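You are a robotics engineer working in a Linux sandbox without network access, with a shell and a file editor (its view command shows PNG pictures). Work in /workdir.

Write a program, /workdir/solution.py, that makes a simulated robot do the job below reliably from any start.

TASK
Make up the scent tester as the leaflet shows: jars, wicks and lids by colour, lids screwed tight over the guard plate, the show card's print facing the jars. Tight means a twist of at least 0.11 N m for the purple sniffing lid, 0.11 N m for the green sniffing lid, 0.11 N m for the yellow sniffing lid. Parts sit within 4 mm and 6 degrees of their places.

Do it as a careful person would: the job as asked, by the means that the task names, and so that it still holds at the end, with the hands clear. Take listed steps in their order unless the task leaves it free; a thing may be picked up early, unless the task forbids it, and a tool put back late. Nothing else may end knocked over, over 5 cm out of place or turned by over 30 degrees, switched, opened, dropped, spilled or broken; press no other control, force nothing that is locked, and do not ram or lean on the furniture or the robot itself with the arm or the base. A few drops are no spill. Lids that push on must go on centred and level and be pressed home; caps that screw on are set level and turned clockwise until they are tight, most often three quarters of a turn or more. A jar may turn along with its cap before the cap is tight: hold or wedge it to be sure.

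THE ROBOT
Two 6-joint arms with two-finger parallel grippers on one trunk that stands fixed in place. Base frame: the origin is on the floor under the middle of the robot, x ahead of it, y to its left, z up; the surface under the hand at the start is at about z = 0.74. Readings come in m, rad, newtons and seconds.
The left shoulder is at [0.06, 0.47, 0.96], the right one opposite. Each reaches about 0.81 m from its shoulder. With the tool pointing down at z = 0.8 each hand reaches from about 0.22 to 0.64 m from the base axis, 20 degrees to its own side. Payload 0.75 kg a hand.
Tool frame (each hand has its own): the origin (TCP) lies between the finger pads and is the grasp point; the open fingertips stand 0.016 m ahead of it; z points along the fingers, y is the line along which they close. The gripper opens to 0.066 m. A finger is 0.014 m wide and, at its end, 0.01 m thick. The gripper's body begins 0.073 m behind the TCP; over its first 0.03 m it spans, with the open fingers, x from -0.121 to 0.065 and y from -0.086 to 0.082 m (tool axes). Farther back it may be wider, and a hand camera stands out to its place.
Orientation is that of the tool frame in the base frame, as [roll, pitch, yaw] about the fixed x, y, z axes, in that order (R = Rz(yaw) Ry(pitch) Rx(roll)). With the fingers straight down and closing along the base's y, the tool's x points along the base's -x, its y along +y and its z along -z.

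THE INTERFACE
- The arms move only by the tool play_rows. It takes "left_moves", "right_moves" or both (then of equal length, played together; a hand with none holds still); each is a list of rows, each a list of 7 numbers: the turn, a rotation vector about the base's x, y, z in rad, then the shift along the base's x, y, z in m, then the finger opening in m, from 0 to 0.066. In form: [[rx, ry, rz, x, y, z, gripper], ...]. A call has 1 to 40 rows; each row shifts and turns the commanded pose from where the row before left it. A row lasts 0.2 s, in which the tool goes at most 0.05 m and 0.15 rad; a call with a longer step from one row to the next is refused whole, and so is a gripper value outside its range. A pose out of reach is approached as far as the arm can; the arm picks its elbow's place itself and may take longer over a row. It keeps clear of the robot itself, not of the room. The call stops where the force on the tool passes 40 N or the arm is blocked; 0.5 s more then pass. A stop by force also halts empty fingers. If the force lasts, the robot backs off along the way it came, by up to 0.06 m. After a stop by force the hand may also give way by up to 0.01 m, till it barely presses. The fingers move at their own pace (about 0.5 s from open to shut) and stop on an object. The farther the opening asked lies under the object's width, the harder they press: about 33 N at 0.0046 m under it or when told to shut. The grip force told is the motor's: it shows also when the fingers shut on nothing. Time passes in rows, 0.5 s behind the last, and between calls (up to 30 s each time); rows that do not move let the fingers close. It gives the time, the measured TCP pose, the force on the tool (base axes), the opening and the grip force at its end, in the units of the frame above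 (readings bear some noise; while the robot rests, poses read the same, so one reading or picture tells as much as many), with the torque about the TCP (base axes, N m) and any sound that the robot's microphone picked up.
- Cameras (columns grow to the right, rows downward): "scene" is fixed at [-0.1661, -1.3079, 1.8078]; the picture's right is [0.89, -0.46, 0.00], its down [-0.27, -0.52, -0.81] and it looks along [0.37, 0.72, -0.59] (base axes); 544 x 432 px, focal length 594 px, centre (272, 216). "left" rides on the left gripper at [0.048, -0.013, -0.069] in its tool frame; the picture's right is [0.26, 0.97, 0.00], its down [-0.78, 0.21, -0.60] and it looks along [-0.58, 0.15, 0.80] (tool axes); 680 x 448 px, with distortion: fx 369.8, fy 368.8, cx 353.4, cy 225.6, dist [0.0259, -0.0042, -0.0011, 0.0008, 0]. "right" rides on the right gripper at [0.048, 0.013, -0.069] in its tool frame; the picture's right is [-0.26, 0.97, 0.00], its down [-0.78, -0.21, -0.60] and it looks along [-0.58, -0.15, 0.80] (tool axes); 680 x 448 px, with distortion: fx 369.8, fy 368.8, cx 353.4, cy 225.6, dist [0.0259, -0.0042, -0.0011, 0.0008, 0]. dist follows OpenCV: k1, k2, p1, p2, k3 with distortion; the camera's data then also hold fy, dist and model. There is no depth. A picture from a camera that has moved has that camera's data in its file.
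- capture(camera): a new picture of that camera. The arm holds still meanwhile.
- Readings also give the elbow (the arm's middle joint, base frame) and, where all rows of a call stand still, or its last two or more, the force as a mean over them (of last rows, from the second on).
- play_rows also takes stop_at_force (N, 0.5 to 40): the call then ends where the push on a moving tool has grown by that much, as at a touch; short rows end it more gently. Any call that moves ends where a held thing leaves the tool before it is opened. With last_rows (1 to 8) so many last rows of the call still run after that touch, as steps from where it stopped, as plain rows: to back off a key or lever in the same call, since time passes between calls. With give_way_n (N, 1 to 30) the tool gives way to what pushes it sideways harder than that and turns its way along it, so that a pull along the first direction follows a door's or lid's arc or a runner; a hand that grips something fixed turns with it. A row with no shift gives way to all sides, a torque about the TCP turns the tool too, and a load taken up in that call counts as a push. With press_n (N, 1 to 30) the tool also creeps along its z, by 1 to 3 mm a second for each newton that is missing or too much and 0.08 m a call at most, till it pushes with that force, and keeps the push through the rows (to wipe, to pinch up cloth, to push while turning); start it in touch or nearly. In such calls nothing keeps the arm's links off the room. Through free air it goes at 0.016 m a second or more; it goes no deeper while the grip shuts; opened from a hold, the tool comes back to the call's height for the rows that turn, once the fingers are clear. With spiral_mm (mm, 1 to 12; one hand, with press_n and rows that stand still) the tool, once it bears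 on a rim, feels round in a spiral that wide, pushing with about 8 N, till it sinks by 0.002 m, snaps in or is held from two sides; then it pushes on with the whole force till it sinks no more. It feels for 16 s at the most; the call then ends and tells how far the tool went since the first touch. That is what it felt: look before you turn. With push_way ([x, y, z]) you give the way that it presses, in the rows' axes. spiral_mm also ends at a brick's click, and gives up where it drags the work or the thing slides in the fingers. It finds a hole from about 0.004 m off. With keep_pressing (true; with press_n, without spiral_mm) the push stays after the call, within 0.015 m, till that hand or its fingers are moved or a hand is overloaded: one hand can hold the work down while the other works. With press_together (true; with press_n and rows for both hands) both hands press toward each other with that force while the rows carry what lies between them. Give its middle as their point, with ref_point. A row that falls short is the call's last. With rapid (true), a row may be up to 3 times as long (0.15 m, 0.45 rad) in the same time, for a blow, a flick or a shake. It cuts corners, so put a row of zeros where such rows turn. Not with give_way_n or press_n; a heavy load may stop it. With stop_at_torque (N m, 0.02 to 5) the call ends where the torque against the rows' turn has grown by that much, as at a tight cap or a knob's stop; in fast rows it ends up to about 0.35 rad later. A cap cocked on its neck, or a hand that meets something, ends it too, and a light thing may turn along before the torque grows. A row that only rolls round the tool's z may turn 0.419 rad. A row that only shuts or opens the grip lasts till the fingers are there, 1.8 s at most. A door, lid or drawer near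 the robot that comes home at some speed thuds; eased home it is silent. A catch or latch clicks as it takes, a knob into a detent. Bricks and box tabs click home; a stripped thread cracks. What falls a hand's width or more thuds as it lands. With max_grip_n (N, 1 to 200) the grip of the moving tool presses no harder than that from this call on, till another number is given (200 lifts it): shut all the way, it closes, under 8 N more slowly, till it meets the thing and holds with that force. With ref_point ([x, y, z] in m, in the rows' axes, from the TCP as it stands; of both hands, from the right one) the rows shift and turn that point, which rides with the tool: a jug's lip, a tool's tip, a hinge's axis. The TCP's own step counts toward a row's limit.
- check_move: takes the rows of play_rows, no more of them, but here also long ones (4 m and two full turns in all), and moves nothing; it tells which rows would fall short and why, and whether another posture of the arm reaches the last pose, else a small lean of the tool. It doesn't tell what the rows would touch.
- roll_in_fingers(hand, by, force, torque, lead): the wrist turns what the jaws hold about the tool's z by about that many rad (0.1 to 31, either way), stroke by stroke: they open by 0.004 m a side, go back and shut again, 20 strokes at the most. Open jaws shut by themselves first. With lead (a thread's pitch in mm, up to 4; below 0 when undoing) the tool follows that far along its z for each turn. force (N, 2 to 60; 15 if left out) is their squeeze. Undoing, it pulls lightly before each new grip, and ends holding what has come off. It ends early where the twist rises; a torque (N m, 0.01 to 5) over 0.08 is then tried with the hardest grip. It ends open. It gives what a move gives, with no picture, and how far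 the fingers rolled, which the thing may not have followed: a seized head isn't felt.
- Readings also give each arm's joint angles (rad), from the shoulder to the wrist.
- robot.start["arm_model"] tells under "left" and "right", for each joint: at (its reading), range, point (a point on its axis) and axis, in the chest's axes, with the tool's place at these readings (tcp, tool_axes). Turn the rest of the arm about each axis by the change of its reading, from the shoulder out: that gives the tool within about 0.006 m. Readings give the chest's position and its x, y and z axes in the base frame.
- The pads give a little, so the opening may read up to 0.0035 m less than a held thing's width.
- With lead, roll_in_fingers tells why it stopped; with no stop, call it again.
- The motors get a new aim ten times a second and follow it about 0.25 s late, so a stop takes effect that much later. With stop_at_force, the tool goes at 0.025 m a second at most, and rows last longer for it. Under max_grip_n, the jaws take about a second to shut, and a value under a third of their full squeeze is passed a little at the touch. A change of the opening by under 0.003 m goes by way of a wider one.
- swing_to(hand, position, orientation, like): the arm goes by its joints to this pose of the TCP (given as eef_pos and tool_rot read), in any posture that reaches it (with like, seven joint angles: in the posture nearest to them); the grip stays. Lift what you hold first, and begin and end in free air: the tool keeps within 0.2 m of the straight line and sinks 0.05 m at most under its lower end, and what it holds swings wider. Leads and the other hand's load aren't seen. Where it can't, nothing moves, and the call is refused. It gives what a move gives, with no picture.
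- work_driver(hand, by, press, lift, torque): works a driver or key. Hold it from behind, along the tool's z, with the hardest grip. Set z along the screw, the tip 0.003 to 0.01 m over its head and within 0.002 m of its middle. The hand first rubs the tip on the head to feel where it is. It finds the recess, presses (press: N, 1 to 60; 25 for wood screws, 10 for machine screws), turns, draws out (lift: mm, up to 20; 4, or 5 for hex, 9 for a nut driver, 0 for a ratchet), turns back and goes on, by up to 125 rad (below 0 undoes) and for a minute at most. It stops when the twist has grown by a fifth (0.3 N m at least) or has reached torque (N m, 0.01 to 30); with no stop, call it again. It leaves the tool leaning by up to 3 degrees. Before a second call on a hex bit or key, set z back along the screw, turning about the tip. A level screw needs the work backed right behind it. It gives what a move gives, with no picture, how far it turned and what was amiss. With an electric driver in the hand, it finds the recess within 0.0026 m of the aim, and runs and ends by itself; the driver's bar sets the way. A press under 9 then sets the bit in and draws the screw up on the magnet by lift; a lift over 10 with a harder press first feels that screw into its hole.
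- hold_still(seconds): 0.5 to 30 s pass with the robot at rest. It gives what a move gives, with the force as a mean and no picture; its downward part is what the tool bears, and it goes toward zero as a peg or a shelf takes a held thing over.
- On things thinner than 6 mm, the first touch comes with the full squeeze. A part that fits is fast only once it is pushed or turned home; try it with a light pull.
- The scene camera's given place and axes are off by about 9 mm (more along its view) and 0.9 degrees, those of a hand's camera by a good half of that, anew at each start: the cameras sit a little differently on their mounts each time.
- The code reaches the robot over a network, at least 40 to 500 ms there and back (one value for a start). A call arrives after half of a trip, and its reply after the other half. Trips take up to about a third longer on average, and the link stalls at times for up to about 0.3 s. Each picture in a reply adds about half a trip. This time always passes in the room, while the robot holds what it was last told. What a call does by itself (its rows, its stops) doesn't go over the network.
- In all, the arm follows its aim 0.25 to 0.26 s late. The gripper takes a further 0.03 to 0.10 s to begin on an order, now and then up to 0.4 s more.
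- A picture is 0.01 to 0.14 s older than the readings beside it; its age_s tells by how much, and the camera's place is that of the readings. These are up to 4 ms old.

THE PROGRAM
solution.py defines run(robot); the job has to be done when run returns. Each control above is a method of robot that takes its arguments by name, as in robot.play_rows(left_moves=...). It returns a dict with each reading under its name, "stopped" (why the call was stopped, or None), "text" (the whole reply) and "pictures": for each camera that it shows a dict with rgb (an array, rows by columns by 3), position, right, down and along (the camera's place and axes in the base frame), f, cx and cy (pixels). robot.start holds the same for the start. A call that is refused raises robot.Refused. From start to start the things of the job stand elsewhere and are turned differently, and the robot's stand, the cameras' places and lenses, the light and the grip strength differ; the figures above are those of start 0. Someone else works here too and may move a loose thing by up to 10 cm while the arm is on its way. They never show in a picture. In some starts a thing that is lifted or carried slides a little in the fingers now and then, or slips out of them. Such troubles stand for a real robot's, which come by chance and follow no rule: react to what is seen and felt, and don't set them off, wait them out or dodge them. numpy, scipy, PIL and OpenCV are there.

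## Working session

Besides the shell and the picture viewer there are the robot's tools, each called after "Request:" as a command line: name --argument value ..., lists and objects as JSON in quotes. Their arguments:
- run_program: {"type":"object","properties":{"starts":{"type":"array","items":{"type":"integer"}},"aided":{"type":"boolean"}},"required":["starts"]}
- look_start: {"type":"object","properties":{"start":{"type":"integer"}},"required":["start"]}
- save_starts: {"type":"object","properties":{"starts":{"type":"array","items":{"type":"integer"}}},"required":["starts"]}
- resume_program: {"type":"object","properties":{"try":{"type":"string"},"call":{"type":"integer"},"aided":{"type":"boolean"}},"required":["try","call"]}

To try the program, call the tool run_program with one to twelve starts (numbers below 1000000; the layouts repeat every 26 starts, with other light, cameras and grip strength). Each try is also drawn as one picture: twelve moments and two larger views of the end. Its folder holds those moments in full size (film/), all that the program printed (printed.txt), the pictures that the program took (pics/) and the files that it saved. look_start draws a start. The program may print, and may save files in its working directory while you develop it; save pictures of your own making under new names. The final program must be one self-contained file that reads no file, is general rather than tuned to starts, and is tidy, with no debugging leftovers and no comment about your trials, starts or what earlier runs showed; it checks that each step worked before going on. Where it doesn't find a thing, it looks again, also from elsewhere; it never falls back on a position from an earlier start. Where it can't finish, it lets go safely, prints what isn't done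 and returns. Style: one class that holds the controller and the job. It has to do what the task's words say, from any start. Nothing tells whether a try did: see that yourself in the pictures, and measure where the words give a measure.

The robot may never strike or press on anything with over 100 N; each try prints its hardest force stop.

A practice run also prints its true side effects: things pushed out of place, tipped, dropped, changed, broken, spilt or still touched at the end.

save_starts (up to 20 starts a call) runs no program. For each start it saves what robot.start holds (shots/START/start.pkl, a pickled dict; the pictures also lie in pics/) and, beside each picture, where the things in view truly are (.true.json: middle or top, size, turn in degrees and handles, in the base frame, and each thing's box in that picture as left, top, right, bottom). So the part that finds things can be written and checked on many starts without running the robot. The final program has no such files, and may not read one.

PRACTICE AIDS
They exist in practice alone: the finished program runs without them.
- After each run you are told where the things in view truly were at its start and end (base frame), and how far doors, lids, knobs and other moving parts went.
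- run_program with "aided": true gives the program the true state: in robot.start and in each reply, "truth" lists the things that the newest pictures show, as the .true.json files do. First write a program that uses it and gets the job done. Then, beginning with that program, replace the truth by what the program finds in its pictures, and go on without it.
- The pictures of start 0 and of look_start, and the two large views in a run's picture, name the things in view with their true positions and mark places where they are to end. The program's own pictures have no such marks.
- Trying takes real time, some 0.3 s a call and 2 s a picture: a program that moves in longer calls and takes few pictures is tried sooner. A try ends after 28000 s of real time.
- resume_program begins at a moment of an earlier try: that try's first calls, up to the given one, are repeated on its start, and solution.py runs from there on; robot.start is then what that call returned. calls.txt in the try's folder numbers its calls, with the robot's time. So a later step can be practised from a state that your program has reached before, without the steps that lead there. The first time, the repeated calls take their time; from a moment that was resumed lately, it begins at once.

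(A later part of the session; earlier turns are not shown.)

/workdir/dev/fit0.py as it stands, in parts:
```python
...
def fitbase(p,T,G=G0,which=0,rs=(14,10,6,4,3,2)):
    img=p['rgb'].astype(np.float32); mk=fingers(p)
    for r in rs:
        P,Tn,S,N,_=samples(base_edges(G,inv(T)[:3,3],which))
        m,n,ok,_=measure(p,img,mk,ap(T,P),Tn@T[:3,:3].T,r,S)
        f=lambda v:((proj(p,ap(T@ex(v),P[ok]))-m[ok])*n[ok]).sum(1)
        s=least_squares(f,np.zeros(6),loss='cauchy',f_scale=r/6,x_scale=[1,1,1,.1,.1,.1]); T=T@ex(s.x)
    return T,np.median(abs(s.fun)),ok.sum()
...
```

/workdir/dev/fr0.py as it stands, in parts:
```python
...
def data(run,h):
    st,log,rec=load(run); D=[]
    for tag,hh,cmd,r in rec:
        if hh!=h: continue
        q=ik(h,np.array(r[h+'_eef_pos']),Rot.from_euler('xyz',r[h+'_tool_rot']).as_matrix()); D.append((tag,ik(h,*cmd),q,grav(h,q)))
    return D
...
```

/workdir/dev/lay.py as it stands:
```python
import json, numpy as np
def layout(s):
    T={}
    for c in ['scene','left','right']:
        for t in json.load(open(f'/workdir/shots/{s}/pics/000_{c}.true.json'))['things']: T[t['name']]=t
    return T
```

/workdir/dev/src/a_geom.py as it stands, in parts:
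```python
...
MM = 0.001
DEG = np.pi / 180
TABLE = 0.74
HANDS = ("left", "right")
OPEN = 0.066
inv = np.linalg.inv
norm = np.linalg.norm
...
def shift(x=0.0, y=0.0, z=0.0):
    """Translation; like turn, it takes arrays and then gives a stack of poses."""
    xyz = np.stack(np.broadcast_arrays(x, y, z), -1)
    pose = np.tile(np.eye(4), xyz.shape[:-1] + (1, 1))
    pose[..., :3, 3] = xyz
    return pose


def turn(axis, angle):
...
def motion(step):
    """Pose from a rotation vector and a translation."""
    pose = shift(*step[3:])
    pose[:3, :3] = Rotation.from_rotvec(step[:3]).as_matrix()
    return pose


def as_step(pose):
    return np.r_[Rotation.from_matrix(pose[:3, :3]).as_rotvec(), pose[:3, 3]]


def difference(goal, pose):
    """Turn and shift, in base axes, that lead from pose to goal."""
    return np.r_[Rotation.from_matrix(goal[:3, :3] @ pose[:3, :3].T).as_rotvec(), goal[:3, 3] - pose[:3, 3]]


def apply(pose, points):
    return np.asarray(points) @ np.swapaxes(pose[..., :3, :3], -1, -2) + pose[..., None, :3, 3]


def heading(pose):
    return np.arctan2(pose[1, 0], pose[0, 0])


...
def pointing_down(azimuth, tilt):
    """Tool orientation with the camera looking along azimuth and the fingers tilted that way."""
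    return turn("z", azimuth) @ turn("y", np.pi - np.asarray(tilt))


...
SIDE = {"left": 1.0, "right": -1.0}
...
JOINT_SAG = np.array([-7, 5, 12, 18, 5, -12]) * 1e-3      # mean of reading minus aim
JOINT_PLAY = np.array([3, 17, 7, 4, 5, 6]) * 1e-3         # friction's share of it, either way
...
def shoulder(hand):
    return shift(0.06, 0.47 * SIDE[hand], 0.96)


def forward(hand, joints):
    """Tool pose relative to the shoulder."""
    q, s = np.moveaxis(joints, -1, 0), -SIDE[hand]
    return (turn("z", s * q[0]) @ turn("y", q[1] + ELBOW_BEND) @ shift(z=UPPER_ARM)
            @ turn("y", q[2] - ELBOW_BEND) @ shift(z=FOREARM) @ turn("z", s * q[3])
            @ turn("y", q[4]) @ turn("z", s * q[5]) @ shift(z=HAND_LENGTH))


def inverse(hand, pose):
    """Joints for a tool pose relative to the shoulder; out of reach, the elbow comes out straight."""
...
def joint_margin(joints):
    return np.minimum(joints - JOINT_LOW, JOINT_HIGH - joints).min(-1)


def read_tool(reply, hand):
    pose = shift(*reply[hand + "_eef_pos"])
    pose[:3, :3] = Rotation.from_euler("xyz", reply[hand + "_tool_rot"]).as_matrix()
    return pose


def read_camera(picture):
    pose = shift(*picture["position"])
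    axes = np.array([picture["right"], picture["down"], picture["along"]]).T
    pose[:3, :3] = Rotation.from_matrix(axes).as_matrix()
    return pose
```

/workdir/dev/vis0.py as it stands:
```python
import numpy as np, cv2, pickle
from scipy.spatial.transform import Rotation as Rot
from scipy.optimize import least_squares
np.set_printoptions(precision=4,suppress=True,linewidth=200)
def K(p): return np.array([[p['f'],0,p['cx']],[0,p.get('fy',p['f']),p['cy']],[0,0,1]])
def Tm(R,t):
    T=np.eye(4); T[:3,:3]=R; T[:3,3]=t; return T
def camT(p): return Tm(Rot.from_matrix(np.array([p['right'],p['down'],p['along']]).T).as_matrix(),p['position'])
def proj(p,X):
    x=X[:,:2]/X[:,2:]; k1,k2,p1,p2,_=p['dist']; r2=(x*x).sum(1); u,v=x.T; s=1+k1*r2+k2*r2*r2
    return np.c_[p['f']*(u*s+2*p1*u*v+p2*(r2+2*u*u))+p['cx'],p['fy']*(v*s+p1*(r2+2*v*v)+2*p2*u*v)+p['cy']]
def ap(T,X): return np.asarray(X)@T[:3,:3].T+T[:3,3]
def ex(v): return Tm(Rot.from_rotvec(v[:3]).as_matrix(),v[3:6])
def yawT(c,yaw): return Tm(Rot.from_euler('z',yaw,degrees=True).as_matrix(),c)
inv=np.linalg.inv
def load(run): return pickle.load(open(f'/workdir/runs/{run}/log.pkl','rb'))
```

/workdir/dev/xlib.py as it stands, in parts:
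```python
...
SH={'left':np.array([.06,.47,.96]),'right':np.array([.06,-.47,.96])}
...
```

```bash
cd /workdir/dev; cat > src/x_tmp.py <<'E'


# ---------------------------------------------------------------- temporary vision for the geometry experiment
def project(view, points):
    """Pixels of points given in the camera's frame."""
    depth = np.maximum(points[..., 2], 0.005)
    u, v = np.clip(points[..., 0] / depth, -3, 3), np.clip(points[..., 1] / depth, -3, 3)
    k1, k2, p1, p2 = view.distortion[:4]
    r2 = np.minimum(u * u + v * v, 2.0)
    radial = 1 + k1 * r2 + k2 * r2 * r2
    return np.stack([u * radial + 2 * p1 * u * v + p2 * (r2 + 2 * u * u),
                     v * radial + p1 * (r2 + 2 * v * v) + 2 * p2 * u * v], -1) * view.focal + view.centre


def sample(image, pixels, order=cv2.INTER_NEAREST):
    pixels = pixels.astype(np.float32)
    return cv2.remap(image, pixels[..., 0], pixels[..., 1], order)


def make_view(picture):
    view = Record(rgb=picture["rgb"], focal=np.array([picture["f"], picture["fy"]]), distortion=picture["dist"],
                  centre=np.array([picture["cx"], picture["cy"]]) - 0.5, read=read_camera(picture))
    view.camera = view.read
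    g = cv2.GaussianBlur(view.rgb, (0, 0), 1.5).max(2)
    view.hidden = cv2.dilate(cv2.morphologyEx((g < 42).astype(np.uint8), cv2.MORPH_OPEN, np.ones((7, 7))), np.ones((9, 9))) > 0
    h, s, v = cv2.split(cv2.cvtColor(cv2.GaussianBlur(view.rgb, (0, 0), 1).astype(np.float32) / 255, cv2.COLOR_RGB2HSV))
    pale = (s < .25) & ~view.hidden
    view.classes = dict(purple=(h > 235) & (h < 300) & (s > .28), green=(h > 85) & (h < 160) & (s > .25), yellow=(h > 38) & (h < 62) & (s > .52),
                        white=pale & (v > .7 * np.percentile(v[pale], 95) if pale.any() else False))
    return view


def find_flat(view, z, pattern, yaws, low=(0.28, -0.4), high=(0.7, 0.4), cell=0.003, pad=50):
    xs, ys = (np.arange(a - pad * cell, b + pad * cell, cell) for a, b in zip(low, high))
    pixels = project(view, apply(inv(view.camera), np.stack([*np.meshgrid(xs, ys, indexing="ij"), np.full((len(xs), len(ys)), z)], -1)))
    maps = {name: cv2.blur(sample(np.where(view.hidden, 0, view.classes[name] * 1.5 - .5).astype(np.float32), pixels), (3, 3)) for name in {p[0] for p in pattern}}
    best = (-np.inf, None)
    for yaw in yaws:
        score = 0
        for name, weight, points in pattern:
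            for i, j in np.round(np.array(points) @ turn("z", yaw)[:2, :2].T / cell).astype(int) + pad:
                score = score + weight / len(points) * maps[name][i:i + len(xs) - 2 * pad, j:j + len(ys) - 2 * pad]
        i, j = np.unravel_index(score.argmax(), score.shape)
        if score[i, j] > best[0]:
            best = (score[i, j], shift(xs[i + pad], ys[j + pad], TABLE) @ turn("z", yaw))
    return best


BASE_PATTERN = [(c, 1, [((k * 66 + x) * MM, y * MM) for x in (-22, -8, 8, 22) for y in (-58, -48)]) for k, c in zip((-1, 0, 1), ("purple", "green", "yellow"))] + [
    ("white", 1.5, [(x * MM, y * MM) for x in (-92, -33, 33, 92) for y in (-38, -10, 20, 48)]),
    ("white", -.7, [(x * MM, y * MM) for x in (-70, 0, 70) for y in (-85, 85)] + [(x * MM, y * MM) for x in (-118, 118) for y in (-40, 0, 40)])]
E
cat > t_base.py <<'E'
exec(open('src/a_geom.py').read()); exec(open('src/x_tmp.py').read()); import pickle,time
from lay import layout
import fit0
G=dict(fit0.G0,lc=-.053,pc=-.010,fz=.0117,pi=.0206,pz=.0258,sh=.00305,sl=.082,sz=.0264)
np.set_printoptions(linewidth=200,formatter={'float':lambda v:'%6.1f'%v})
out=pickle.load(open('/tmp/fits2.pkl','rb')); t=time.time(); n=0
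for o in out:
    if o[1]!='view': continue
    v=make_view(o[3]); s,B=find_flat(v,TABLE+.028,BASE_PATTERN,np.arange(0,360,5)*DEG); p=dict(o[3],cx=o[3]['cx']-.5,cy=o[3]['cy']-.5)
    T,e,k=fit0.fitbase(p,inv(v.camera)@B,G,0); d=as_step(inv(o[5])@T); n+=1
    if abs(d[3:]).max()>.001 or s<2.5: print(o[0],o[2],'%.2f %.2f'%(s,e),k,d*1e3)
print(n,(time.time()-t)/n)
for s in range(26):
    st=pickle.load(open(f'../shots/{s}/start.pkl','rb')); b=layout(s)['tester base']; print(s,end=' ')
    for h in HANDS:
        v=make_view(st['pictures'][h]); sc,B=find_flat(v,TABLE+.028,BASE_PATTERN,np.arange(0,360,5)*DEG); print('%.2f'%sc,(B[:2,3]-b['centre'][:2])*1e3,'%4.0f'%((heading(B)/DEG-b['yaw']+180)%360-180),end=' | ')
    print()
E
python t_base.py
```

```text
005_start1 left 2.35 0.07 256 [  -0.0    1.0    0.6   -0.4    0.3    0.2]
005_start1 left 2.42 0.06 258 [   0.4    0.7    0.6   -0.3    0.3    0.3]
005_start1 left 2.44 0.05 256 [   0.4    0.7    0.7   -0.3    0.4    0.1]
005_start1 left 2.45 0.04 328 [   0.4    0.4    0.3   -0.3    0.4    0.1]
005_start1 right 1.94 0.05 301 [  -1.2    1.9    0.1   -0.1   -0.0    0.4]
005_start1 right 1.74 0.08 212 [  -1.0    0.5   -0.5    0.0    0.0    0.5]
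005_start1 right 2.46 0.05 231 [   1.4   -0.3   -0.4   -0.1    0.4    0.2]
005_start1 right 1.68 0.11 244 [  -0.6    0.8   -0.3   -0.1   -0.1    0.5]
005_start1 right 1.46 0.06 249 [  -2.3    0.9    1.1   -0.1   -0.5    0.3]
005_start1 right 2.32 0.06 275 [  -0.9    0.4    0.3   -0.4   -0.0    0.3]
005_start1 right 1.97 0.11 241 [   0.2    0.8    0.2   -0.3    0.0    0.2]
005_start1 right 2.28 0.07 268 [  -0.5    0.5    0.4   -0.3   -0.2    0.2]
005_start1 right 1.68 0.05 307 [  -1.5    1.7    0.5   -0.0   -0.1    0.4]
005_start1 right 2.44 0.07 350 [  -0.6    0.4    0.6   -0.2   -0.3    0.1]
005_start1 right 1.96 0.22 175 [ -63.9   68.6   79.3   10.8   -7.9    3.3]
005_start1 right 1.24 0.06 315 [  -1.7    0.9    1.4    0.0   -0.5    0.2]
005_start2 left 1.80 0.06 256 [  -0.1    0.2    0.6   -0.4    0.3    0.2]
005_start2 left 1.84 0.07 260 [   1.1    0.5    0.6   -0.4    0.3    0.4]
005_start2 left 2.07 0.06 236 [   0.8    0.3    1.3   -0.2    0.4    0.2]
005_start2 left 2.18 0.06 277 [   0.9    0.8    0.5   -0.1    0.5    0.2]
005_start2 left 2.13 0.06 303 [   0.9   -0.6    1.4    0.2    0.5    0.2]
005_start2 left 2.43 0.07 302 [   1.1   -0.6    1.2    0.2    0.5    0.2]
005_start2 left 1.98 0.07 253 [   0.6    1.0    0.8   -0.3    0.4    0.1]
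005_start2 left 1.95 0.06 289 [   0.7   -0.6    0.3    0.3    0.2    0.2]
005_start2 left 2.32 0.07 302 [   0.9    0.1    1.2   -0.1    0.5    0.2]
005_start2 left 2.00 0.06 296 [   0.4   -1.1    0.7    0.3    0.3    0.3]
005_start2 left 1.84 0.06 263 [   0.6   -0.9    0.6    0.3    0.2    0.4]
005_start2 left 2.25 0.07 294 [   1.4    0.2    0.4   -0.3    0.2    0.1]
005_start2 right 2.47 0.19 188 [ -87.8   -3.6   -4.5    0.4   -2.7   -3.5]
005_start2 right 2.45 0.03 225 [   1.6   -0.1   -0.1   -0.1    0.4    0.2]
005_start2 right 2.76 0.21 229 [ -58.0    6.7   10.9   -1.3   -1.4   -2.9]
005_start2 right 2.46 0.06 236 [  -1.4    0.8    1.1   -0.3   -0.4    0.2]
005_start2 right 2.49 0.05 276 [  -0.4    0.6    0.3   -0.3   -0.1    0.2]
005_start2 right 2.32 0.25 273 [   3.1   28.0   -6.2  -18.8   -2.6  -10.2]
005_start2 right 2.26 0.36 206 [ -12.8   49.9   15.1  -14.3    1.3  -13.1]
005_start2 right 2.25 0.05 244 [  -0.6    0.2    0.0   -0.4    0.1    0.3]
005_start4 left 1.95 0.08 245 [  -2.2   -1.5    1.2    0.4   -0.3    0.3]
005_start4 left 1.66 0.13 250 [  -1.4   -1.1    0.8    0.4   -0.3    0.4]
005_start4 left 2.24 0.05 214 [  -1.0    0.1    0.5    0.1   -0.6    0.0]
005_start4 left 1.92 0.17 243 [ -25.7  -92.5   59.9  -35.4   -5.0   -7.1]
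005_start4 left 2.29 0.05 272 [  -0.6    0.5    1.1   -0.4   -0.6    0.1]
005_start4 left 2.08 0.06 242 [   2.2    0.7   -0.2    0.3   -0.5   -0.0]
005_start4 left 2.02 0.03 212 [  -0.5    0.9   -0.1   -0.2   -0.7   -0.1]
005_start4 left 2.12 0.06 279 [  -0.9    0.5    0.9   -0.3   -0.3    0.2]
005_start4 left 2.06 0.06 219 [  -1.3    0.8    0.7   -0.4   -0.3    0.2]
005_start4 left 2.05 0.09 240 [  -2.6   -2.3    2.7    0.3   -0.2    0.2]
005_start4 left 2.20 0.05 308 [  -0.5    0.2    0.7   -0.5   -0.6    0.1]
005_start4 right 2.18 0.07 235 [  -3.0    0.9   -2.0   -0.0    0.7    0.8]
005_start4 right 2.47 0.06 239 [  -1.7    0.3    0.6    0.2   -0.4    0.1]
005_start4 right 2.96 0.08 211 [-122.7   -1.1    0.2   -0.5   -3.6   -5.0]
005_start4 right 2.45 0.09 238 [  -0.4   -0.7    0.6    0.3   -0.3    0.1]
005_start4 right 2.47 0.08 235 [   0.5   -1.0    0.5    0.4   -0.2    0.2]
005_start4 right 2.48 0.05 249 [   3.5  -13.1   12.6    3.5   -2.1   -2.6]
005_start4 right 1.99 0.07 244 [  -4.7   -1.5    2.7    0.1   -0.3    0.1]
005_start4 right 2.40 0.05 256 [   0.3   -0.7    0.5    0.5    0.0    0.3]
005_start4 right 2.16 0.06 235 [  -0.6   -1.2    0.9    0.3   -0.0    0.2]
005_start4 right 2.20 0.05 250 [  -0.6   -0.7    0.7    0.4   -0.3    0.2]
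72 0.48452504144774544
0 0.90 [ 247.0   87.0]   33 | 2.05 [  -2.0   -6.0]    3 | 
1 1.11 [ 148.0   93.0]  -83 | 1.47 [  -2.0  -15.0]    7 | 
2 0.98 [ -72.0  124.0]  138 | 1.62 [  -6.0   10.0]   -2 | 
3 1.35 [  46.0   93.0]  121 | 1.90 [   7.0    6.0]    1 | 
4 1.23 [   9.0  -20.0]    0 | 1.21 [  -6.0   -2.0]    0 | 
5 1.96 [ 136.0  133.0]    2 | 1.29 [  10.0    4.0]    2 | 
6 1.79 [  -5.0    2.0]    2 | 1.82 [   4.0   17.0]    2 | 
7 1.55 [   4.0   -5.0]   -1 | 1.68 [ -23.0    7.0]   -1 | 
8 0.09 [-173.0  456.0]  102 | 1.57 [ -20.0   -9.0]    2 | 
9 1.43 [ -66.0  224.0]   87 | 1.82 [   0.0  -10.0]    2 | 
10 1.68 [ -12.0    4.0]    2 | 1.85 [   0.0    4.0]    2 | 
11 1.60 [   1.0   -1.0]    1 | 1.91 [   4.0   -7.0]    1 | 
12 1.35 [  61.0   70.0] -110 | 0.98 [   1.0  -26.0]    5 | 
13 1.62 [ 152.0  124.0]  -87 | 1.53 [  -7.0   16.0]   -2 | 
14 0.23 [ 210.0  555.0]  -26 | 1.12 [  -9.0   24.0]    4 | 
15 0.93 [ 155.0   67.0] -109 | 1.43 [  20.0  -14.0]    1 | 
16 0.65 [ -15.0    4.0]   -6 | 2.28 [  12.0  -20.0]   -1 | 
17 1.08 [  -9.0    8.0]    7 | 1.72 [ -12.0    5.0]    2 | 
18 1.56 [ 150.0  183.0]  135 | 0.74 [  -9.0   12.0]  175 | 
19 0.87 [ -12.0   21.0]   -5 | 2.49 [  18.0   -3.0]    5 | 
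20 1.62 [  13.0    8.0]    3 | 0.67 [ -38.0   -1.0]  -97 | 
21 1.67 [   8.0   -6.0]    4 | 0.94 [ -10.0   18.0]   -1 | 
22 1.09 [  11.0   11.0]    5 | 1.19 [  14.0  -22.0]    0 | 
23 1.26 [  -7.0  -25.0]   -1 | 2.40 [  -7.0    2.0]   -1 | 
24 1.52 [ 148.0   48.0]  -20 | 1.10 [   7.0  -18.0]    0 | 
25 1.34 [ 193.0   93.0] -152 | 1.67 [  -5.0    0.0]   -2 | 
```

```bash
cd /workdir/dev; cat > src/x_ctrl.py <<'E'


class Ctrl:
    def __init__(self, robot):
        self.robot = robot
        self.arms = {}
        for hand in HANDS:
            tool = read_tool(robot.start, hand)
            joints = inverse(hand, inv(shoulder(hand)) @ tool)
            self.arms[hand] = Record(joints=joints, aim=joints.copy(), sag=JOINT_SAG.copy(), width=OPEN, opening=OPEN,
                                     mount=inv(tool) @ read_camera(robot.start["pictures"][hand]),
                                     root=shoulder(hand), offsets=np.zeros(6))
        self.reply = robot.start

    def tool(self, hand, joints=None):
        arm = self.arms[hand]
        return arm.root @ forward(hand, (arm.joints if joints is None else joints) + arm.offsets)

    def joints_for(self, hand, pose):
        arm = self.arms[hand]
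        return inverse(hand, inv(arm.root) @ pose) - arm.offsets

    def note(self, reply):
        self.reply = reply
        for hand, arm in self.arms.items():
            arm.joints = inverse(hand, inv(shoulder(hand)) @ read_tool(reply, hand))
            arm.opening = reply[hand + "_opening"]

    def play(self, hand, aims, rest=1, **options):
        arm = self.arms[hand]
        poses = forward(hand, np.array([arm.aim, *aims]))
        rows = []
        for before, after in zip(poses, poses[1:]):
            step = difference(after, before)
            count = int(max(norm(step[:3]) / 0.145, norm(step[3:]) / 0.048)) + 1
            rows += [[*(step / count).tolist(), arm.width]] * count
        rows += [[0.0] * 6 + [arm.width]] * rest
        for first in range(0, len(rows), 40):
            self.note(self.robot.play_rows(**{hand + "_moves": rows[first:first + 40]}, **options))
        if len(aims):
            arm.aim = aims[-1]

    def follow(self, hand, waypoints, pace=0.04, rest=1, **options):
        """Moves through joint waypoints, aiming past each by the joints' friction."""
        arm = self.arms[hand]
        aims, last, lead = [], arm.joints, arm.aim - arm.joints
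        way = np.zeros(6)
        for joints in waypoints:
            change = joints - last
            way = np.where(abs(change) > 1e-4, np.sign(change), way)
            lead = np.where(way != 0, way * JOINT_PLAY - arm.sag, lead)
            step = difference(forward(hand, joints), forward(hand, last))
            count = int(max(norm(step[3:]), 0.3 * norm(step[:3]), 0.2 * abs(change).max()) / pace) + 1
            aims += [last + change * (k + 1) / count + lead for k in range(count)]
            last = joints
        self.play(hand, aims, rest, **options)
        error = arm.joints - arm.aim
        arm.sag = np.where(way != 0, error + way * JOINT_PLAY, np.clip(arm.sag, error - JOINT_PLAY, error + JOINT_PLAY))

    def correction(self, hand, goal, point):
        """Joints that bring a point of the tool to its place at goal, sparing joints that need hardly move."""
        arm = self.arms[hand]
        weight = 1 / np.array([0.008, 0.008, 0.008, 0.0003, 0.0003, 0.001])
        target = goal @ shift(*point)

        def error(joints):
            return difference(target, self.tool(hand, joints) @ shift(*point)) * weight
        first = error(arm.joints)
        scale = np.array([0.008, 0.006, 0.01, 0.012, 0.015, 0.02]) * max(1.0, norm(first[3:] / weight[3:]) / 0.003)
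        free, change = np.ones(6, bool), np.zeros(6)
        for round_ in range(4):
            now = error(arm.joints + change)
            slope = np.array([now - error(arm.joints + change + 1e-5 * unit) for unit in np.eye(6)]).T / 1e-5 * free
            change = change + np.linalg.solve(slope.T @ slope + np.diag(scale ** -2.0), slope.T @ now - change / scale ** 2)
            if round_ in (1, 2):
                free &= abs(change) > np.array([0.0012, 0.003, 0.003, 0.002, 0.001, 0.004])
                change = change * free
        return arm.joints + change

    def nudge(self, hand, goal, point=(0, 0, 0), **options):
        self.follow(hand, [self.correction(hand, goal, point)], **options)
        return difference(goal @ shift(*point), self.tool(hand) @ shift(*point))
E
cat > e5.py <<'E'
import pickle
np.set_printoptions(linewidth=200,formatter={'float':lambda v:'%5.1f'%v})
def run(robot):
    c=Ctrl(robot); rng=np.random.default_rng(int(robot.start['left_eef_pos'][0]*1e4)); rec=[]
    park={h:shift(.25,.42*SIDE[h],1.02)@pointing_down(0,0) for h in HANDS}
    for h in HANDS: c.follow(h,[c.joints_for(h,park[h])])
    for h in HANDS:
        for k in range(7):
            while True:
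                az=-SIDE[h]*rng.uniform(.45,.85); t=rng.choice([0,0,.3,.6]); r=rng.uniform(.48,.6)+.2*np.sin(t)
                G=shift(.06+r*np.cos(az),.47*SIDE[h]+r*np.sin(az),.86)@pointing_down(az+rng.uniform(-.7,.7),t)
                if min(joint_margin(c.joints_for(h,shift(z=z)@G)) for z in (0,.04))>0 and G[0,3]<.53: break
            c.follow(h,[c.joints_for(h,shift(z=.04)@G)]); pt=(.03*np.sin(t),0,.03*np.cos(t)); A=turn('z',-az)[:3,:3]
            e=difference(shift(z=.04)@G@shift(*pt),c.tool(h)@shift(*pt)); rec.append((h,k,-1,c.arms[h].joints[2],A@e[:3],A@e[3:]))
            for i,z in enumerate((.025,.015,.015,.015,.008,.008,0,0)):
                e=c.nudge(h,shift(z=z)@G,pt,rest=k%2*2); rec.append((h,k,i,c.arms[h].joints[2],A@e[:3],A@e[3:]))
        c.follow(h,[c.joints_for(h,park[h])])
    pickle.dump(rec,open('log.pkl','wb'))
E
cat src/a_geom.py src/x_ctrl.py e5.py > ../solution.py
```

```text
(no output)
```

Request:
run_program --starts '[7,8]' --aided true

```text
start 7: the program ran to its end; ended at 163 s after 130 calls; force stops 0; side effects: none; picture: runs/008_start7/film.png
truly, at the start (base frame, m): tester base middle [0.438, -0.029, 0.754], turned 136.0 degrees; purple scent jar middle [0.641, 0.184, 0.77], turned 30.0 degrees; purple scent wick middle [0.651, 0.266, 0.762], turned 134.0 degrees; green scent jar middle [0.396, 0.13, 0.77], turned 175.0 degrees; green scent wick middle [0.51, 0.161, 0.762], turned 42.0 degrees; yellow scent jar middle [0.429, 0.205, 0.77], turned 98.0 degrees; yellow scent wick middle [0.45, 0.265, 0.762], turned 0.0 degrees; guard plate middle [0.598, 0.017, 0.747], turned -92.0 degrees; teal show card middle [0.617, -0.267, 0.801], turned -98.0 degrees; purple sniffing lid middle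 [0.437, -0.316, 0.748], turned 14.0 degrees; green sniffing lid middle [0.49, -0.218, 0.748], turned 134.0 degrees; yellow sniffing lid middle [0.403, -0.219, 0.748], turned 120.0 degrees; card holder middle [0.619, -0.268, 0.752], turned -98.0 degrees; small left-foot grey bear slipper middle [0.387, 0.461, 0.773], turned -88.0 degrees
truly, at the end (base frame, m): tester base middle [0.438, -0.029, 0.754], turned 136.0 degrees; purple scent jar middle [0.641, 0.184, 0.77], turned 30.0 degrees; purple scent wick middle [0.651, 0.266, 0.762], turned 134.0 degrees; green scent jar middle [0.396, 0.13, 0.77], turned 175.0 degrees; green scent wick middle [0.51, 0.161, 0.762], turned 42.0 degrees; yellow scent jar middle [0.429, 0.205, 0.77], turned 98.0 degrees; yellow scent wick middle [0.45, 0.265, 0.762], turned 0.0 degrees; guard plate middle [0.598, 0.017, 0.747], turned -92.0 degrees; teal show card middle [0.617, -0.267, 0.801], turned -98.0 degrees; purple sniffing lid middle [0.437, -0.316, 0.748], turned 14.0 degrees; green sniffing lid middle [0.49, -0.218, 0.748], turned 134.0 degrees; yellow sniffing lid middle [0.403, -0.219, 0.748], turned 120.0 degrees; small left-foot grey bear slipper middle [0.387, 0.461, 0.773], turned -88.0 degrees; small right-foot purple rabbit slipper middle [0.388, 0.558, 0.768], turned 85.0 degrees; deep shelf board middle [0.396, -0.638, 0.753], turned -90.0 degrees; purple size ticket middle [0.541, 0.455, 0.767], turned -90.0 degrees

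start 8: the program ran to its end; ended at 166 s after 130 calls; force stops 0; side effects: none; picture: runs/008_start8/film.png
truly, at the start (base frame, m): tester base middle [0.465, -0.058, 0.754], turned -72.0 degrees; purple scent jar middle [0.667, 0.096, 0.77], turned -46.0 degrees; purple scent wick middle [0.659, 0.157, 0.762], turned 37.0 degrees; green scent jar middle [0.437, 0.14, 0.77], turned -36.0 degrees; green scent wick middle [0.568, 0.209, 0.762], turned -90.0 degrees; yellow scent jar middle [0.551, 0.137, 0.77], turned -74.0 degrees; yellow scent wick middle [0.43, 0.256, 0.762], turned 84.0 degrees; guard plate middle [0.654, -0.056, 0.747], turned 74.0 degrees; teal show card middle [0.638, -0.276, 0.801], turned -79.0 degrees; purple sniffing lid middle [0.539, -0.339, 0.748], turned -72.0 degrees; green sniffing lid middle [0.51, -0.251, 0.748], turned -175.0 degrees; yellow sniffing lid middle [0.441, -0.295, 0.748], turned 105.0 degrees; long carton tray middle [0.437, 0.75, 0.753], turned -90.0 degrees; small right-foot purple rabbit slipper middle [0.438, 0.508, 0.768], turned 85.0 degrees; small left-foot grey bear slipper middle [0.437, 0.411, 0.773], turned -88.0 degrees
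truly, at the end (base frame, m): tester base middle [0.465, -0.058, 0.754], turned -72.0 degrees; purple scent jar middle [0.667, 0.096, 0.77], turned -46.0 degrees; purple scent wick middle [0.659, 0.157, 0.762], turned 37.0 degrees; green scent wick middle [0.568, 0.209, 0.762], turned -90.0 degrees; yellow scent jar middle [0.551, 0.137, 0.77], turned -74.0 degrees; guard plate middle [0.654, -0.056, 0.747], turned 74.0 degrees; teal show card middle [0.638, -0.276, 0.801], turned -79.0 degrees; purple sniffing lid middle [0.539, -0.339, 0.748], turned -72.0 degrees; green sniffing lid middle [0.51, -0.251, 0.748], turned -175.0 degrees; yellow sniffing lid middle [0.441, -0.295, 0.748], turned 105.0 degrees; small left-foot grey bear slipper middle [0.437, 0.411, 0.773], turned -88.0 degrees; small right-foot purple rabbit slipper middle [0.438, 0.508, 0.768], turned 85.0 degrees; purple size ticket middle [0.591, 0.405, 0.767], turned -90.0 degrees; deep shelf board middle [0.446, -0.688, 0.753], turned -90.0 degrees
```

```bash
cd /workdir/dev; cat > t_c.py <<'E'
import pickle,numpy as np,sys,glob
np.set_printoptions(linewidth=200,formatter={'float':lambda v:'%5.1f'%v})
R=[r for f in sorted(glob.glob(f'../runs/{sys.argv[1]}_*/log.pkl')) for r in pickle.load(open(f,'rb'))]
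for i in range(-1,8):
  for par in (0,1):
    E=np.array([np.r_[r[4]*57.3,r[5]*1e3] for r in R if r[2]==i and r[1]%2==par]); print(i,par,'rms',np.sqrt((E**2).mean(0)),'max',abs(E).max(0),end=' | ')
  print()
for r in R[:45]: print(r[0],r[1],r[2],'%.2f'%r[3],r[4]*57.3,r[5]*1e3)
E
python t_c.py 008
```

```text
-1 0 rms [  0.4   0.9   0.4   3.7   3.9   9.5] max [  1.0   2.4   0.7   8.5  10.5  21.1] | -1 1 rms [  0.8   0.6   0.5   1.8   3.1   2.9] max [  1.7   1.1   1.2   3.7   6.9   6.0] | 
0 0 rms [  0.2   0.3   0.3   1.1   1.0   2.9] max [  0.4   0.7   0.6   2.1   2.6   6.2] | 0 1 rms [  0.3   0.3   0.2   1.0   1.0   2.2] max [  0.5   0.8   0.5   1.7   2.5   4.6] | 
1 0 rms [  0.1   0.3   0.3   1.0   0.9   1.5] max [  0.3   0.6   0.7   3.2   2.2   3.4] | 1 1 rms [  0.3   0.3   0.3   0.7   1.3   1.9] max [  0.5   0.6   0.6   1.8   2.9   3.5] | 
2 0 rms [  0.2   0.3   0.2   0.9   0.6   2.0] max [  0.6   0.7   0.5   1.6   1.4   3.5] | 2 1 rms [  0.2   0.4   0.2   1.3   1.3   1.8] max [  0.4   0.9   0.4   2.7   3.2   3.5] | 
3 0 rms [  0.1   0.3   0.3   1.4   0.6   2.1] max [  0.3   0.7   0.6   3.6   1.5   4.4] | 3 1 rms [  0.2   0.4   0.2   1.4   1.0   1.8] max [  0.3   0.6   0.3   2.8   3.3   2.9] | 
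4 0 rms [  0.2   0.4   0.3   1.3   0.8   2.4] max [  0.4   0.9   0.5   3.0   1.7   4.5] | 4 1 rms [  0.3   0.3   0.2   1.3   1.2   1.7] max [  0.5   0.4   0.3   3.0   3.4   3.3] | 
5 0 rms [  0.2   0.4   0.3   1.1   0.7   2.0] max [  0.4   1.0   0.8   3.0   1.4   4.1] | 5 1 rms [  0.2   0.4   0.2   1.2   0.8   1.5] max [  0.4   0.6   0.5   2.6   1.6   2.6] | 
6 0 rms [  0.2   0.3   0.3   1.2   0.8   1.8] max [  0.5   0.5   0.6   2.5   2.1   3.2] | 6 1 rms [  0.1   0.2   0.3   0.9   0.9   1.2] max [  0.2   0.6   0.6   2.0   2.2   2.1] | 
7 0 rms [  0.2   0.4   0.3   0.9   0.6   1.8] max [  0.6   1.4   0.7   1.7   1.5   3.4] | 7 1 rms [  0.2   0.4   0.2   1.3   0.7   1.9] max [  0.6   1.0   0.4   2.8   1.4   4.1] | 
left 0 -1 0.77 [ -0.1  -1.7  -0.3] [  8.5   7.0  17.0]
left 0 0 0.74 [ -0.2   0.4   0.4] [ -2.1   0.2   0.8]
left 0 1 0.76 [  0.1  -0.1  -0.4] [ -0.1  -0.4   0.8]
left 0 2 0.76 [  0.0  -0.7   0.1] [  1.6  -1.1   3.5]
left 0 3 0.76 [  0.1  -0.1   0.6] [ -0.4   0.7   2.3]
left 0 4 0.78 [  0.0  -0.3   0.2] [  0.9   1.7   0.5]
left 0 5 0.78 [  0.1  -0.4  -0.1] [  1.3  -0.4   1.3]
left 0 6 0.78 [  0.1  -0.5  -0.1] [  0.5  -0.5   0.1]
left 0 7 0.78 [  0.1  -0.5  -0.1] [  0.3  -0.7   0.3]
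left 1 -1 0.71 [ -0.2   0.4   0.3] [ -3.7   0.5  -0.8]
left 1 0 0.76 [  0.3  -0.1   0.2] [ -1.3  -0.1   0.1]
left 1 1 0.79 [ -0.2  -0.2  -0.2] [  0.2   0.4  -2.1]
left 1 2 0.79 [ -0.2  -0.2  -0.2] [  0.4   0.5  -2.2]
left 1 3 0.79 [ -0.2  -0.2  -0.2] [  0.4   0.6  -2.3]
left 1 4 0.83 [  0.4  -0.4   0.2] [  3.0   0.4   3.3]
left 1 5 0.82 [ -0.3   0.6  -0.3] [ -1.6  -1.0  -1.2]
left 1 6 0.84 [ -0.0   0.2   0.5] [  0.7   2.2  -1.2]
left 1 7 0.85 [  0.1  -0.0  -0.4] [  1.9   0.4  -0.2]
left 2 -1 0.86 [ -0.3  -0.3   0.6] [ -2.8   0.5   0.5]
left 2 0 0.91 [  0.4  -0.2  -0.6] [ -0.7   0.2  -2.3]
left 2 1 0.96 [ -0.1   0.2   0.5] [ -0.3  -0.4  -0.4]
left 2 2 0.96 [ -0.1   0.2   0.3] [ -0.1   0.2  -0.2]
left 2 3 0.96 [ -0.1   0.2   0.3] [ -0.1   0.2  -0.1]
left 2 4 0.96 [ -0.2   0.1  -0.2] [ -0.1  -0.2  -2.9]
left 2 5 0.96 [ -0.3   0.1  -0.2] [ -0.7   0.1   0.7]
left 2 6 0.98 [  0.0  -0.4  -0.2] [  1.5   0.8   1.0]
left 2 7 0.98 [  0.0  -0.1  -0.2] [  0.0   0.1   2.5]
left 3 -1 1.33 [ -0.0  -0.4   0.2] [ -3.0  -0.8   0.2]
left 3 0 1.39 [  0.1   0.1   0.0] [  1.1  -0.5  -2.4]
left 3 1 1.40 [  0.2   0.5  -0.1] [  0.1   0.5  -2.8]
left 3 2 1.41 [ -0.1   0.3   0.0] [  0.3  -0.3  -0.3]
left 3 3 1.41 [ -0.1   0.3   0.0] [  0.5  -0.2   0.2]
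left 3 4 1.41 [ -0.1   0.3   0.0] [ -0.3  -0.2  -1.9]
left 3 5 1.41 [ -0.1  -0.2   0.0] [  0.8  -0.3   2.6]
left 3 6 1.41 [  0.0  -0.0   0.0] [  0.2   0.0  -2.1]
left 3 7 1.41 [ -0.0  -0.1   0.0] [  0.5   0.0  -1.6]
left 4 -1 1.11 [  0.5  -0.1   0.5] [  1.5   3.1   2.9]
left 4 0 1.11 [ -0.2   0.1  -0.2] [ -0.9  -1.1  -0.5]
left 4 1 1.12 [ -0.2  -0.0   0.3] [ -0.5  -0.3  -0.1]
left 4 2 1.12 [  0.6  -0.2  -0.5] [ -0.3   0.3   1.7]
left 4 3 1.13 [  0.0  -0.6   0.5] [  2.0  -0.5   4.4]
left 4 4 1.13 [  0.4   0.2  -0.5] [ -0.5  -0.6  -2.9]
left 4 5 1.13 [ -0.4   0.1   0.8] [ -0.3  -0.3   0.5]
left 4 6 1.15 [  0.2  -0.5  -0.6] [  2.3   0.6   2.7]
left 4 7 1.14 [ -0.6  -0.1   0.6] [  0.2   0.5   2.4]
```

```bash
cd /workdir/dev; cat > fr3.py <<'E'
from fr0 import *
W=400; im=np.full((2*W,3*W,3),255,np.uint8)
for j in range(6):
    ox,oy=(j%3)*W+W//2,(j//3)*W+W//2; sc=4 if j else 8
    for k in range(-40,41,10):
        cv2.line(im,(ox+k*4,oy-190),(ox+k*4,oy+190),(220,220,220) if k else (0,0,0)); cv2.line(im,(ox-190,oy+k*4),(ox+190,oy+k*4),(220,220,220) if k else (0,0,0))
    for run in ('006_start5','006_start6','006_start7'):
      for h in SH:
        D=data(run,h); idx=[i for i,d in enumerate(D) if d[0]=='big']+[len(D)]
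        for a,b in zip(idx,idx[1:]):
            S=D[a:b]; C=1e3*np.array([d[1] for d in S]); Q=1e3*np.array([d[2] for d in S]); E=(Q-C)[:,j]; c=(np.percentile(E,90)+np.percentile(E,10))/2
            for i in range(1,len(S)):
                if S[i][0]!='small': continue
                x=Q[i-1,j]-C[i,j]-c; y=E[i]-c
                if abs(x*sc)<195: cv2.circle(im,(int(ox+x*sc),int(oy-y*sc)),2,(0,0,255) if C[:,2].mean()<850 else (200,0,0),-1)
cv2.imwrite('/tmp/fr3.png',im)
E
python fr3.py
```

```text
(no output)
```

View /tmp/fr3.png

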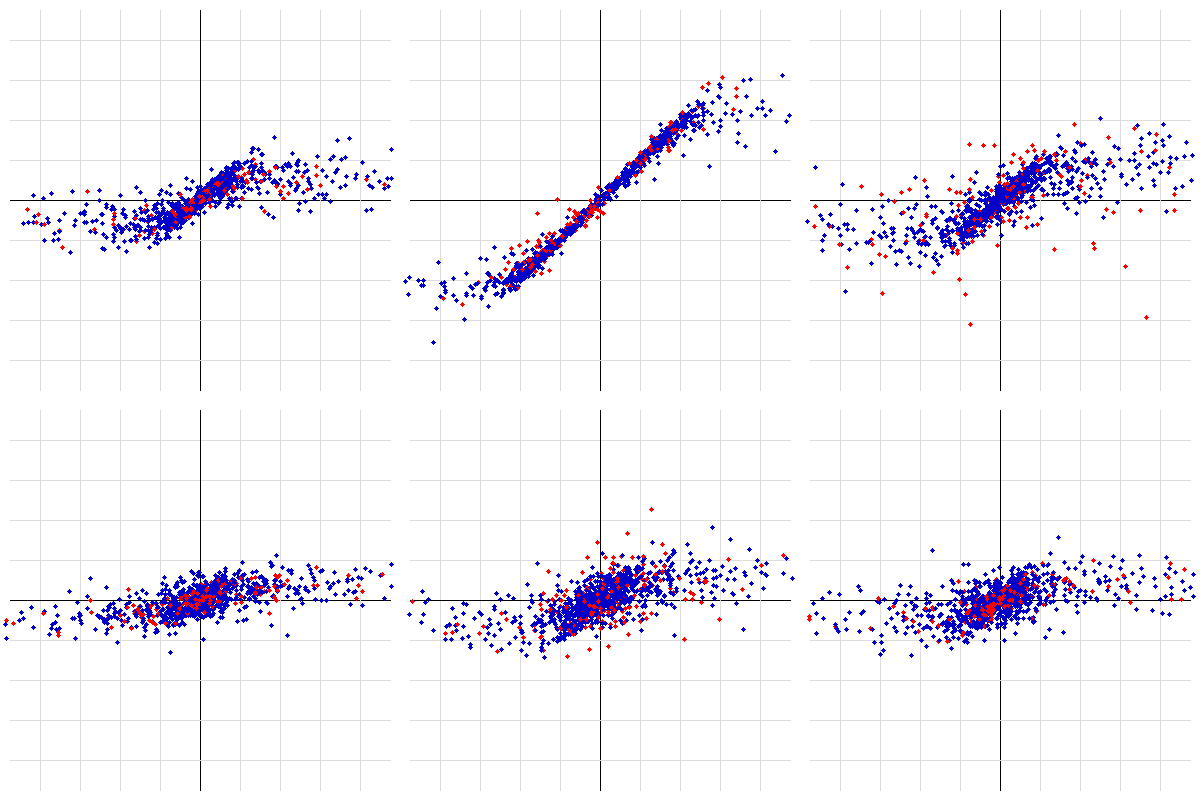

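```bash
cd /workdir/dev; python - <<'E'
s=open('src/x_ctrl.py').read()
a=s.index('    def follow('); b=s.index('    def correction(')
s=s[:a]+'''    def follow(self, hand, waypoints, pace=0.04, rest=1, **options):
        """Moves through joint waypoints, aiming past each by the joints' friction."""
        arm = self.arms[hand]
        aims, last, travel = [], arm.joints, 0.0
        lead = np.clip(arm.aim + arm.sag - arm.joints, -JOINT_PLAY, JOINT_PLAY) * JOINT_KEEP
        for joints in waypoints:
            change = joints - last
            lead = np.where(change != 0, JOINT_PLAY * np.tanh(change / JOINT_EASE), lead)
            step = difference(forward(hand, joints), forward(hand, last))
            length = max(norm(step[3:]), 0.3 * norm(step[:3]), 0.2 * abs(change).max())
            count = int(length / pace) + 1
            aims += [last + change * (k + 1) / count + lead - arm.sag for k in range(count)]
            last, travel = joints, travel + length
        self.play(hand, aims, rest, **options)
        arm.doubt += min(2.0, travel / 0.1) + 0.1
        gain = arm.doubt / (arm.doubt + 1)
        arm.sag += np.maximum(gain, JOINT_GAIN) * (arm.joints - last)
        arm.doubt *= 1 - gain

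'''+s[b:]
s=s.replace("width=OPEN,","width=OPEN, doubt=1.0,")
s="\nJOINT_PLAY=np.array([3,20,8,4,6,6])*1e-3\nJOINT_EASE=np.array([1.2,1.5,3,5,5.5,5.5])*1e-3\nJOINT_KEEP=np.array([.5,.7,.5,.5,.5,.5])\nJOINT_GAIN=np.array([0,.6,0,0,0,0])\n"+s
open('src/x_ctrl.py','w').write(s)
E
cat > e6.py <<'E'
import pickle
np.set_printoptions(linewidth=200,formatter={'float':lambda v:'%5.1f'%v})
def run(robot):
    c=Ctrl(robot); rng=np.random.default_rng(int(robot.start['left_eef_pos'][0]*1e4)); rec=[]; log=[]; truth={}
    def tr(d):
        t=d.get('truth',[]); t=t['things'] if isinstance(t,dict) else t
        for x in t: truth[x['name']]=x
    tr(robot.start)
    def snap(h,tag):
        d=robot.capture(camera=h); tr(d); log.append((tag,h,d['pictures'][h],{k:v for k,v in c.reply.items() if k not in('pictures','truth','text','arm_model')},dict(truth)))
    def aimed(h,tgt,dist,R,up=.2):
        M=c.arms[h].mount; C=R@M; d=C[:3,:3]@np.array([0,-up,1])/np.hypot(1,up); T=R.copy(); T[:3,3]=np.array(tgt)-dist*d-C[:3,3]; return T
    def go(h,T): c.follow(h,[c.joints_for(h,T)],rest=3)
    def pick(h,tgt,n,dist,zmin,xmax,spread=1.3,tilt=.45):
        Q=[]; az0=np.arctan2(tgt[1]-.47*SIDE[h],tgt[0]-.06)
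        for k in range(600):
            T=aimed(h,tgt,rng.uniform(*dist),motion(np.r_[rng.uniform(-tilt,tilt,2),0,0,0,0])@pointing_down(az0+rng.uniform(-spread,spread),0)); q=c.joints_for(h,T)
            if joint_margin(q)>.02 and T[2,3]>zmin and T[0,3]<xmax and abs(q[3])<1.1 and (T@c.arms[h].mount)[2,3]>zmin+.02: Q.append(q)
        if not Q: return []
        Q=np.array(Q); S=[0]
        while len(S)<n: S.append(norm((Q[:,None]-Q[S])*[2,1.5,1,1,1,.7],axis=2).min(1).argmax())
        Q=Q[S]; return Q[np.argsort(Q[:,5])]
    park={h:shift(.25,.42*SIDE[h],1.02)@pointing_down(0,0) for h in HANDS}
    for h in HANDS: go(h,park[h])
    b=np.array(truth['tester base']['centre'])
    for h in HANDS:
        s=SIDE[h]
        for cam,tgt in (((.24,.24*s,1.1),(.53,.2*s if s>0 else -.3,.76)),((.28,.3*s,1.08),(.56,0,.76)),((.3,0,1.06),(.55,.22*s,.76))):
            d=np.subtract(tgt,cam); go(h,aimed(h,tgt,norm(d),pointing_down(np.arctan2(d[1],d[0]),np.arctan2(norm(d[:2]),-d[2])-.5),.15)); snap(h,'survey')
        for q in pick(h,b,7,(.19,.27),.885,.5): c.follow(h,[q],rest=3); snap(h,'base')
        for n in [n for n in truth if (('jar' in n or 'wick' in n) and s>0) or (('lid' in n or 'show' in n) and s<0) or 'guard' in n]:
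            for q in pick(h,np.array(truth[n]['centre']),1,(.15,.24),.885,.6,.7,.6): c.follow(h,[q],rest=3); snap(h,n)
        for k in range(3):
            while True:
                az=-SIDE[h]*rng.uniform(.45,.85); t=rng.choice([0,0,.3,.6]); r=rng.uniform(.48,.6)+.2*np.sin(t)
                G=shift(.06+r*np.cos(az),.47*SIDE[h]+r*np.sin(az),.86)@pointing_down(az+rng.uniform(-.7,.7),t)
                if min(joint_margin(c.joints_for(h,shift(z=z)@G)) for z in (0,.04))>0 and G[0,3]<.5: break
            c.follow(h,[c.joints_for(h,shift(z=.04)@G)]); pt=(.03*np.sin(t),0,.03*np.cos(t)); A=turn('z',-az)[:3,:3]
            e=difference(shift(z=.04)@G@shift(*pt),c.tool(h)@shift(*pt)); rec.append((h,k,-1,c.arms[h].joints[2],A@e[:3],A@e[3:]))
            for i,z in enumerate((.025,.015,.015,.015,.008,.008,0,0)):
                e=c.nudge(h,shift(z=z)@G,pt,rest=k%2*2); rec.append((h,k,i,c.arms[h].joints[2],A@e[:3],A@e[3:]))
        go(h,park[h])
    if abs(b[0]-.45)<.0015 and abs(b[1]+.097)<.0015:
        for roll in (0,90,180-15,-90):
            G=shift(.42,.02,.90)@pointing_down(-.9+roll*DEG,0); go('left',G)
            for cam in ((.30,-.22,.98),(.5,-.26,.99)):
                tgt=(.42,.02,.955); d=np.subtract(tgt,cam); T=aimed('right',tgt,norm(d),pointing_down(np.arctan2(d[1],d[0]),np.arctan2(norm(d[:2]),-d[2])-.5),.15)
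                print(joint_margin(c.joints_for('right',T)),T[:3,3]*1e3)
                if joint_margin(c.joints_for('right',T))>-.05: go('right',T); snap('right','hand')
            go('right',park['right'])
    pickle.dump(rec,open('log.pkl','wb')); pickle.dump((robot.start,log),open('views.pkl','wb'))
E
cat src/a_geom.py src/x_ctrl.py e6.py > ../solution.py
```

```text
(no output)
```

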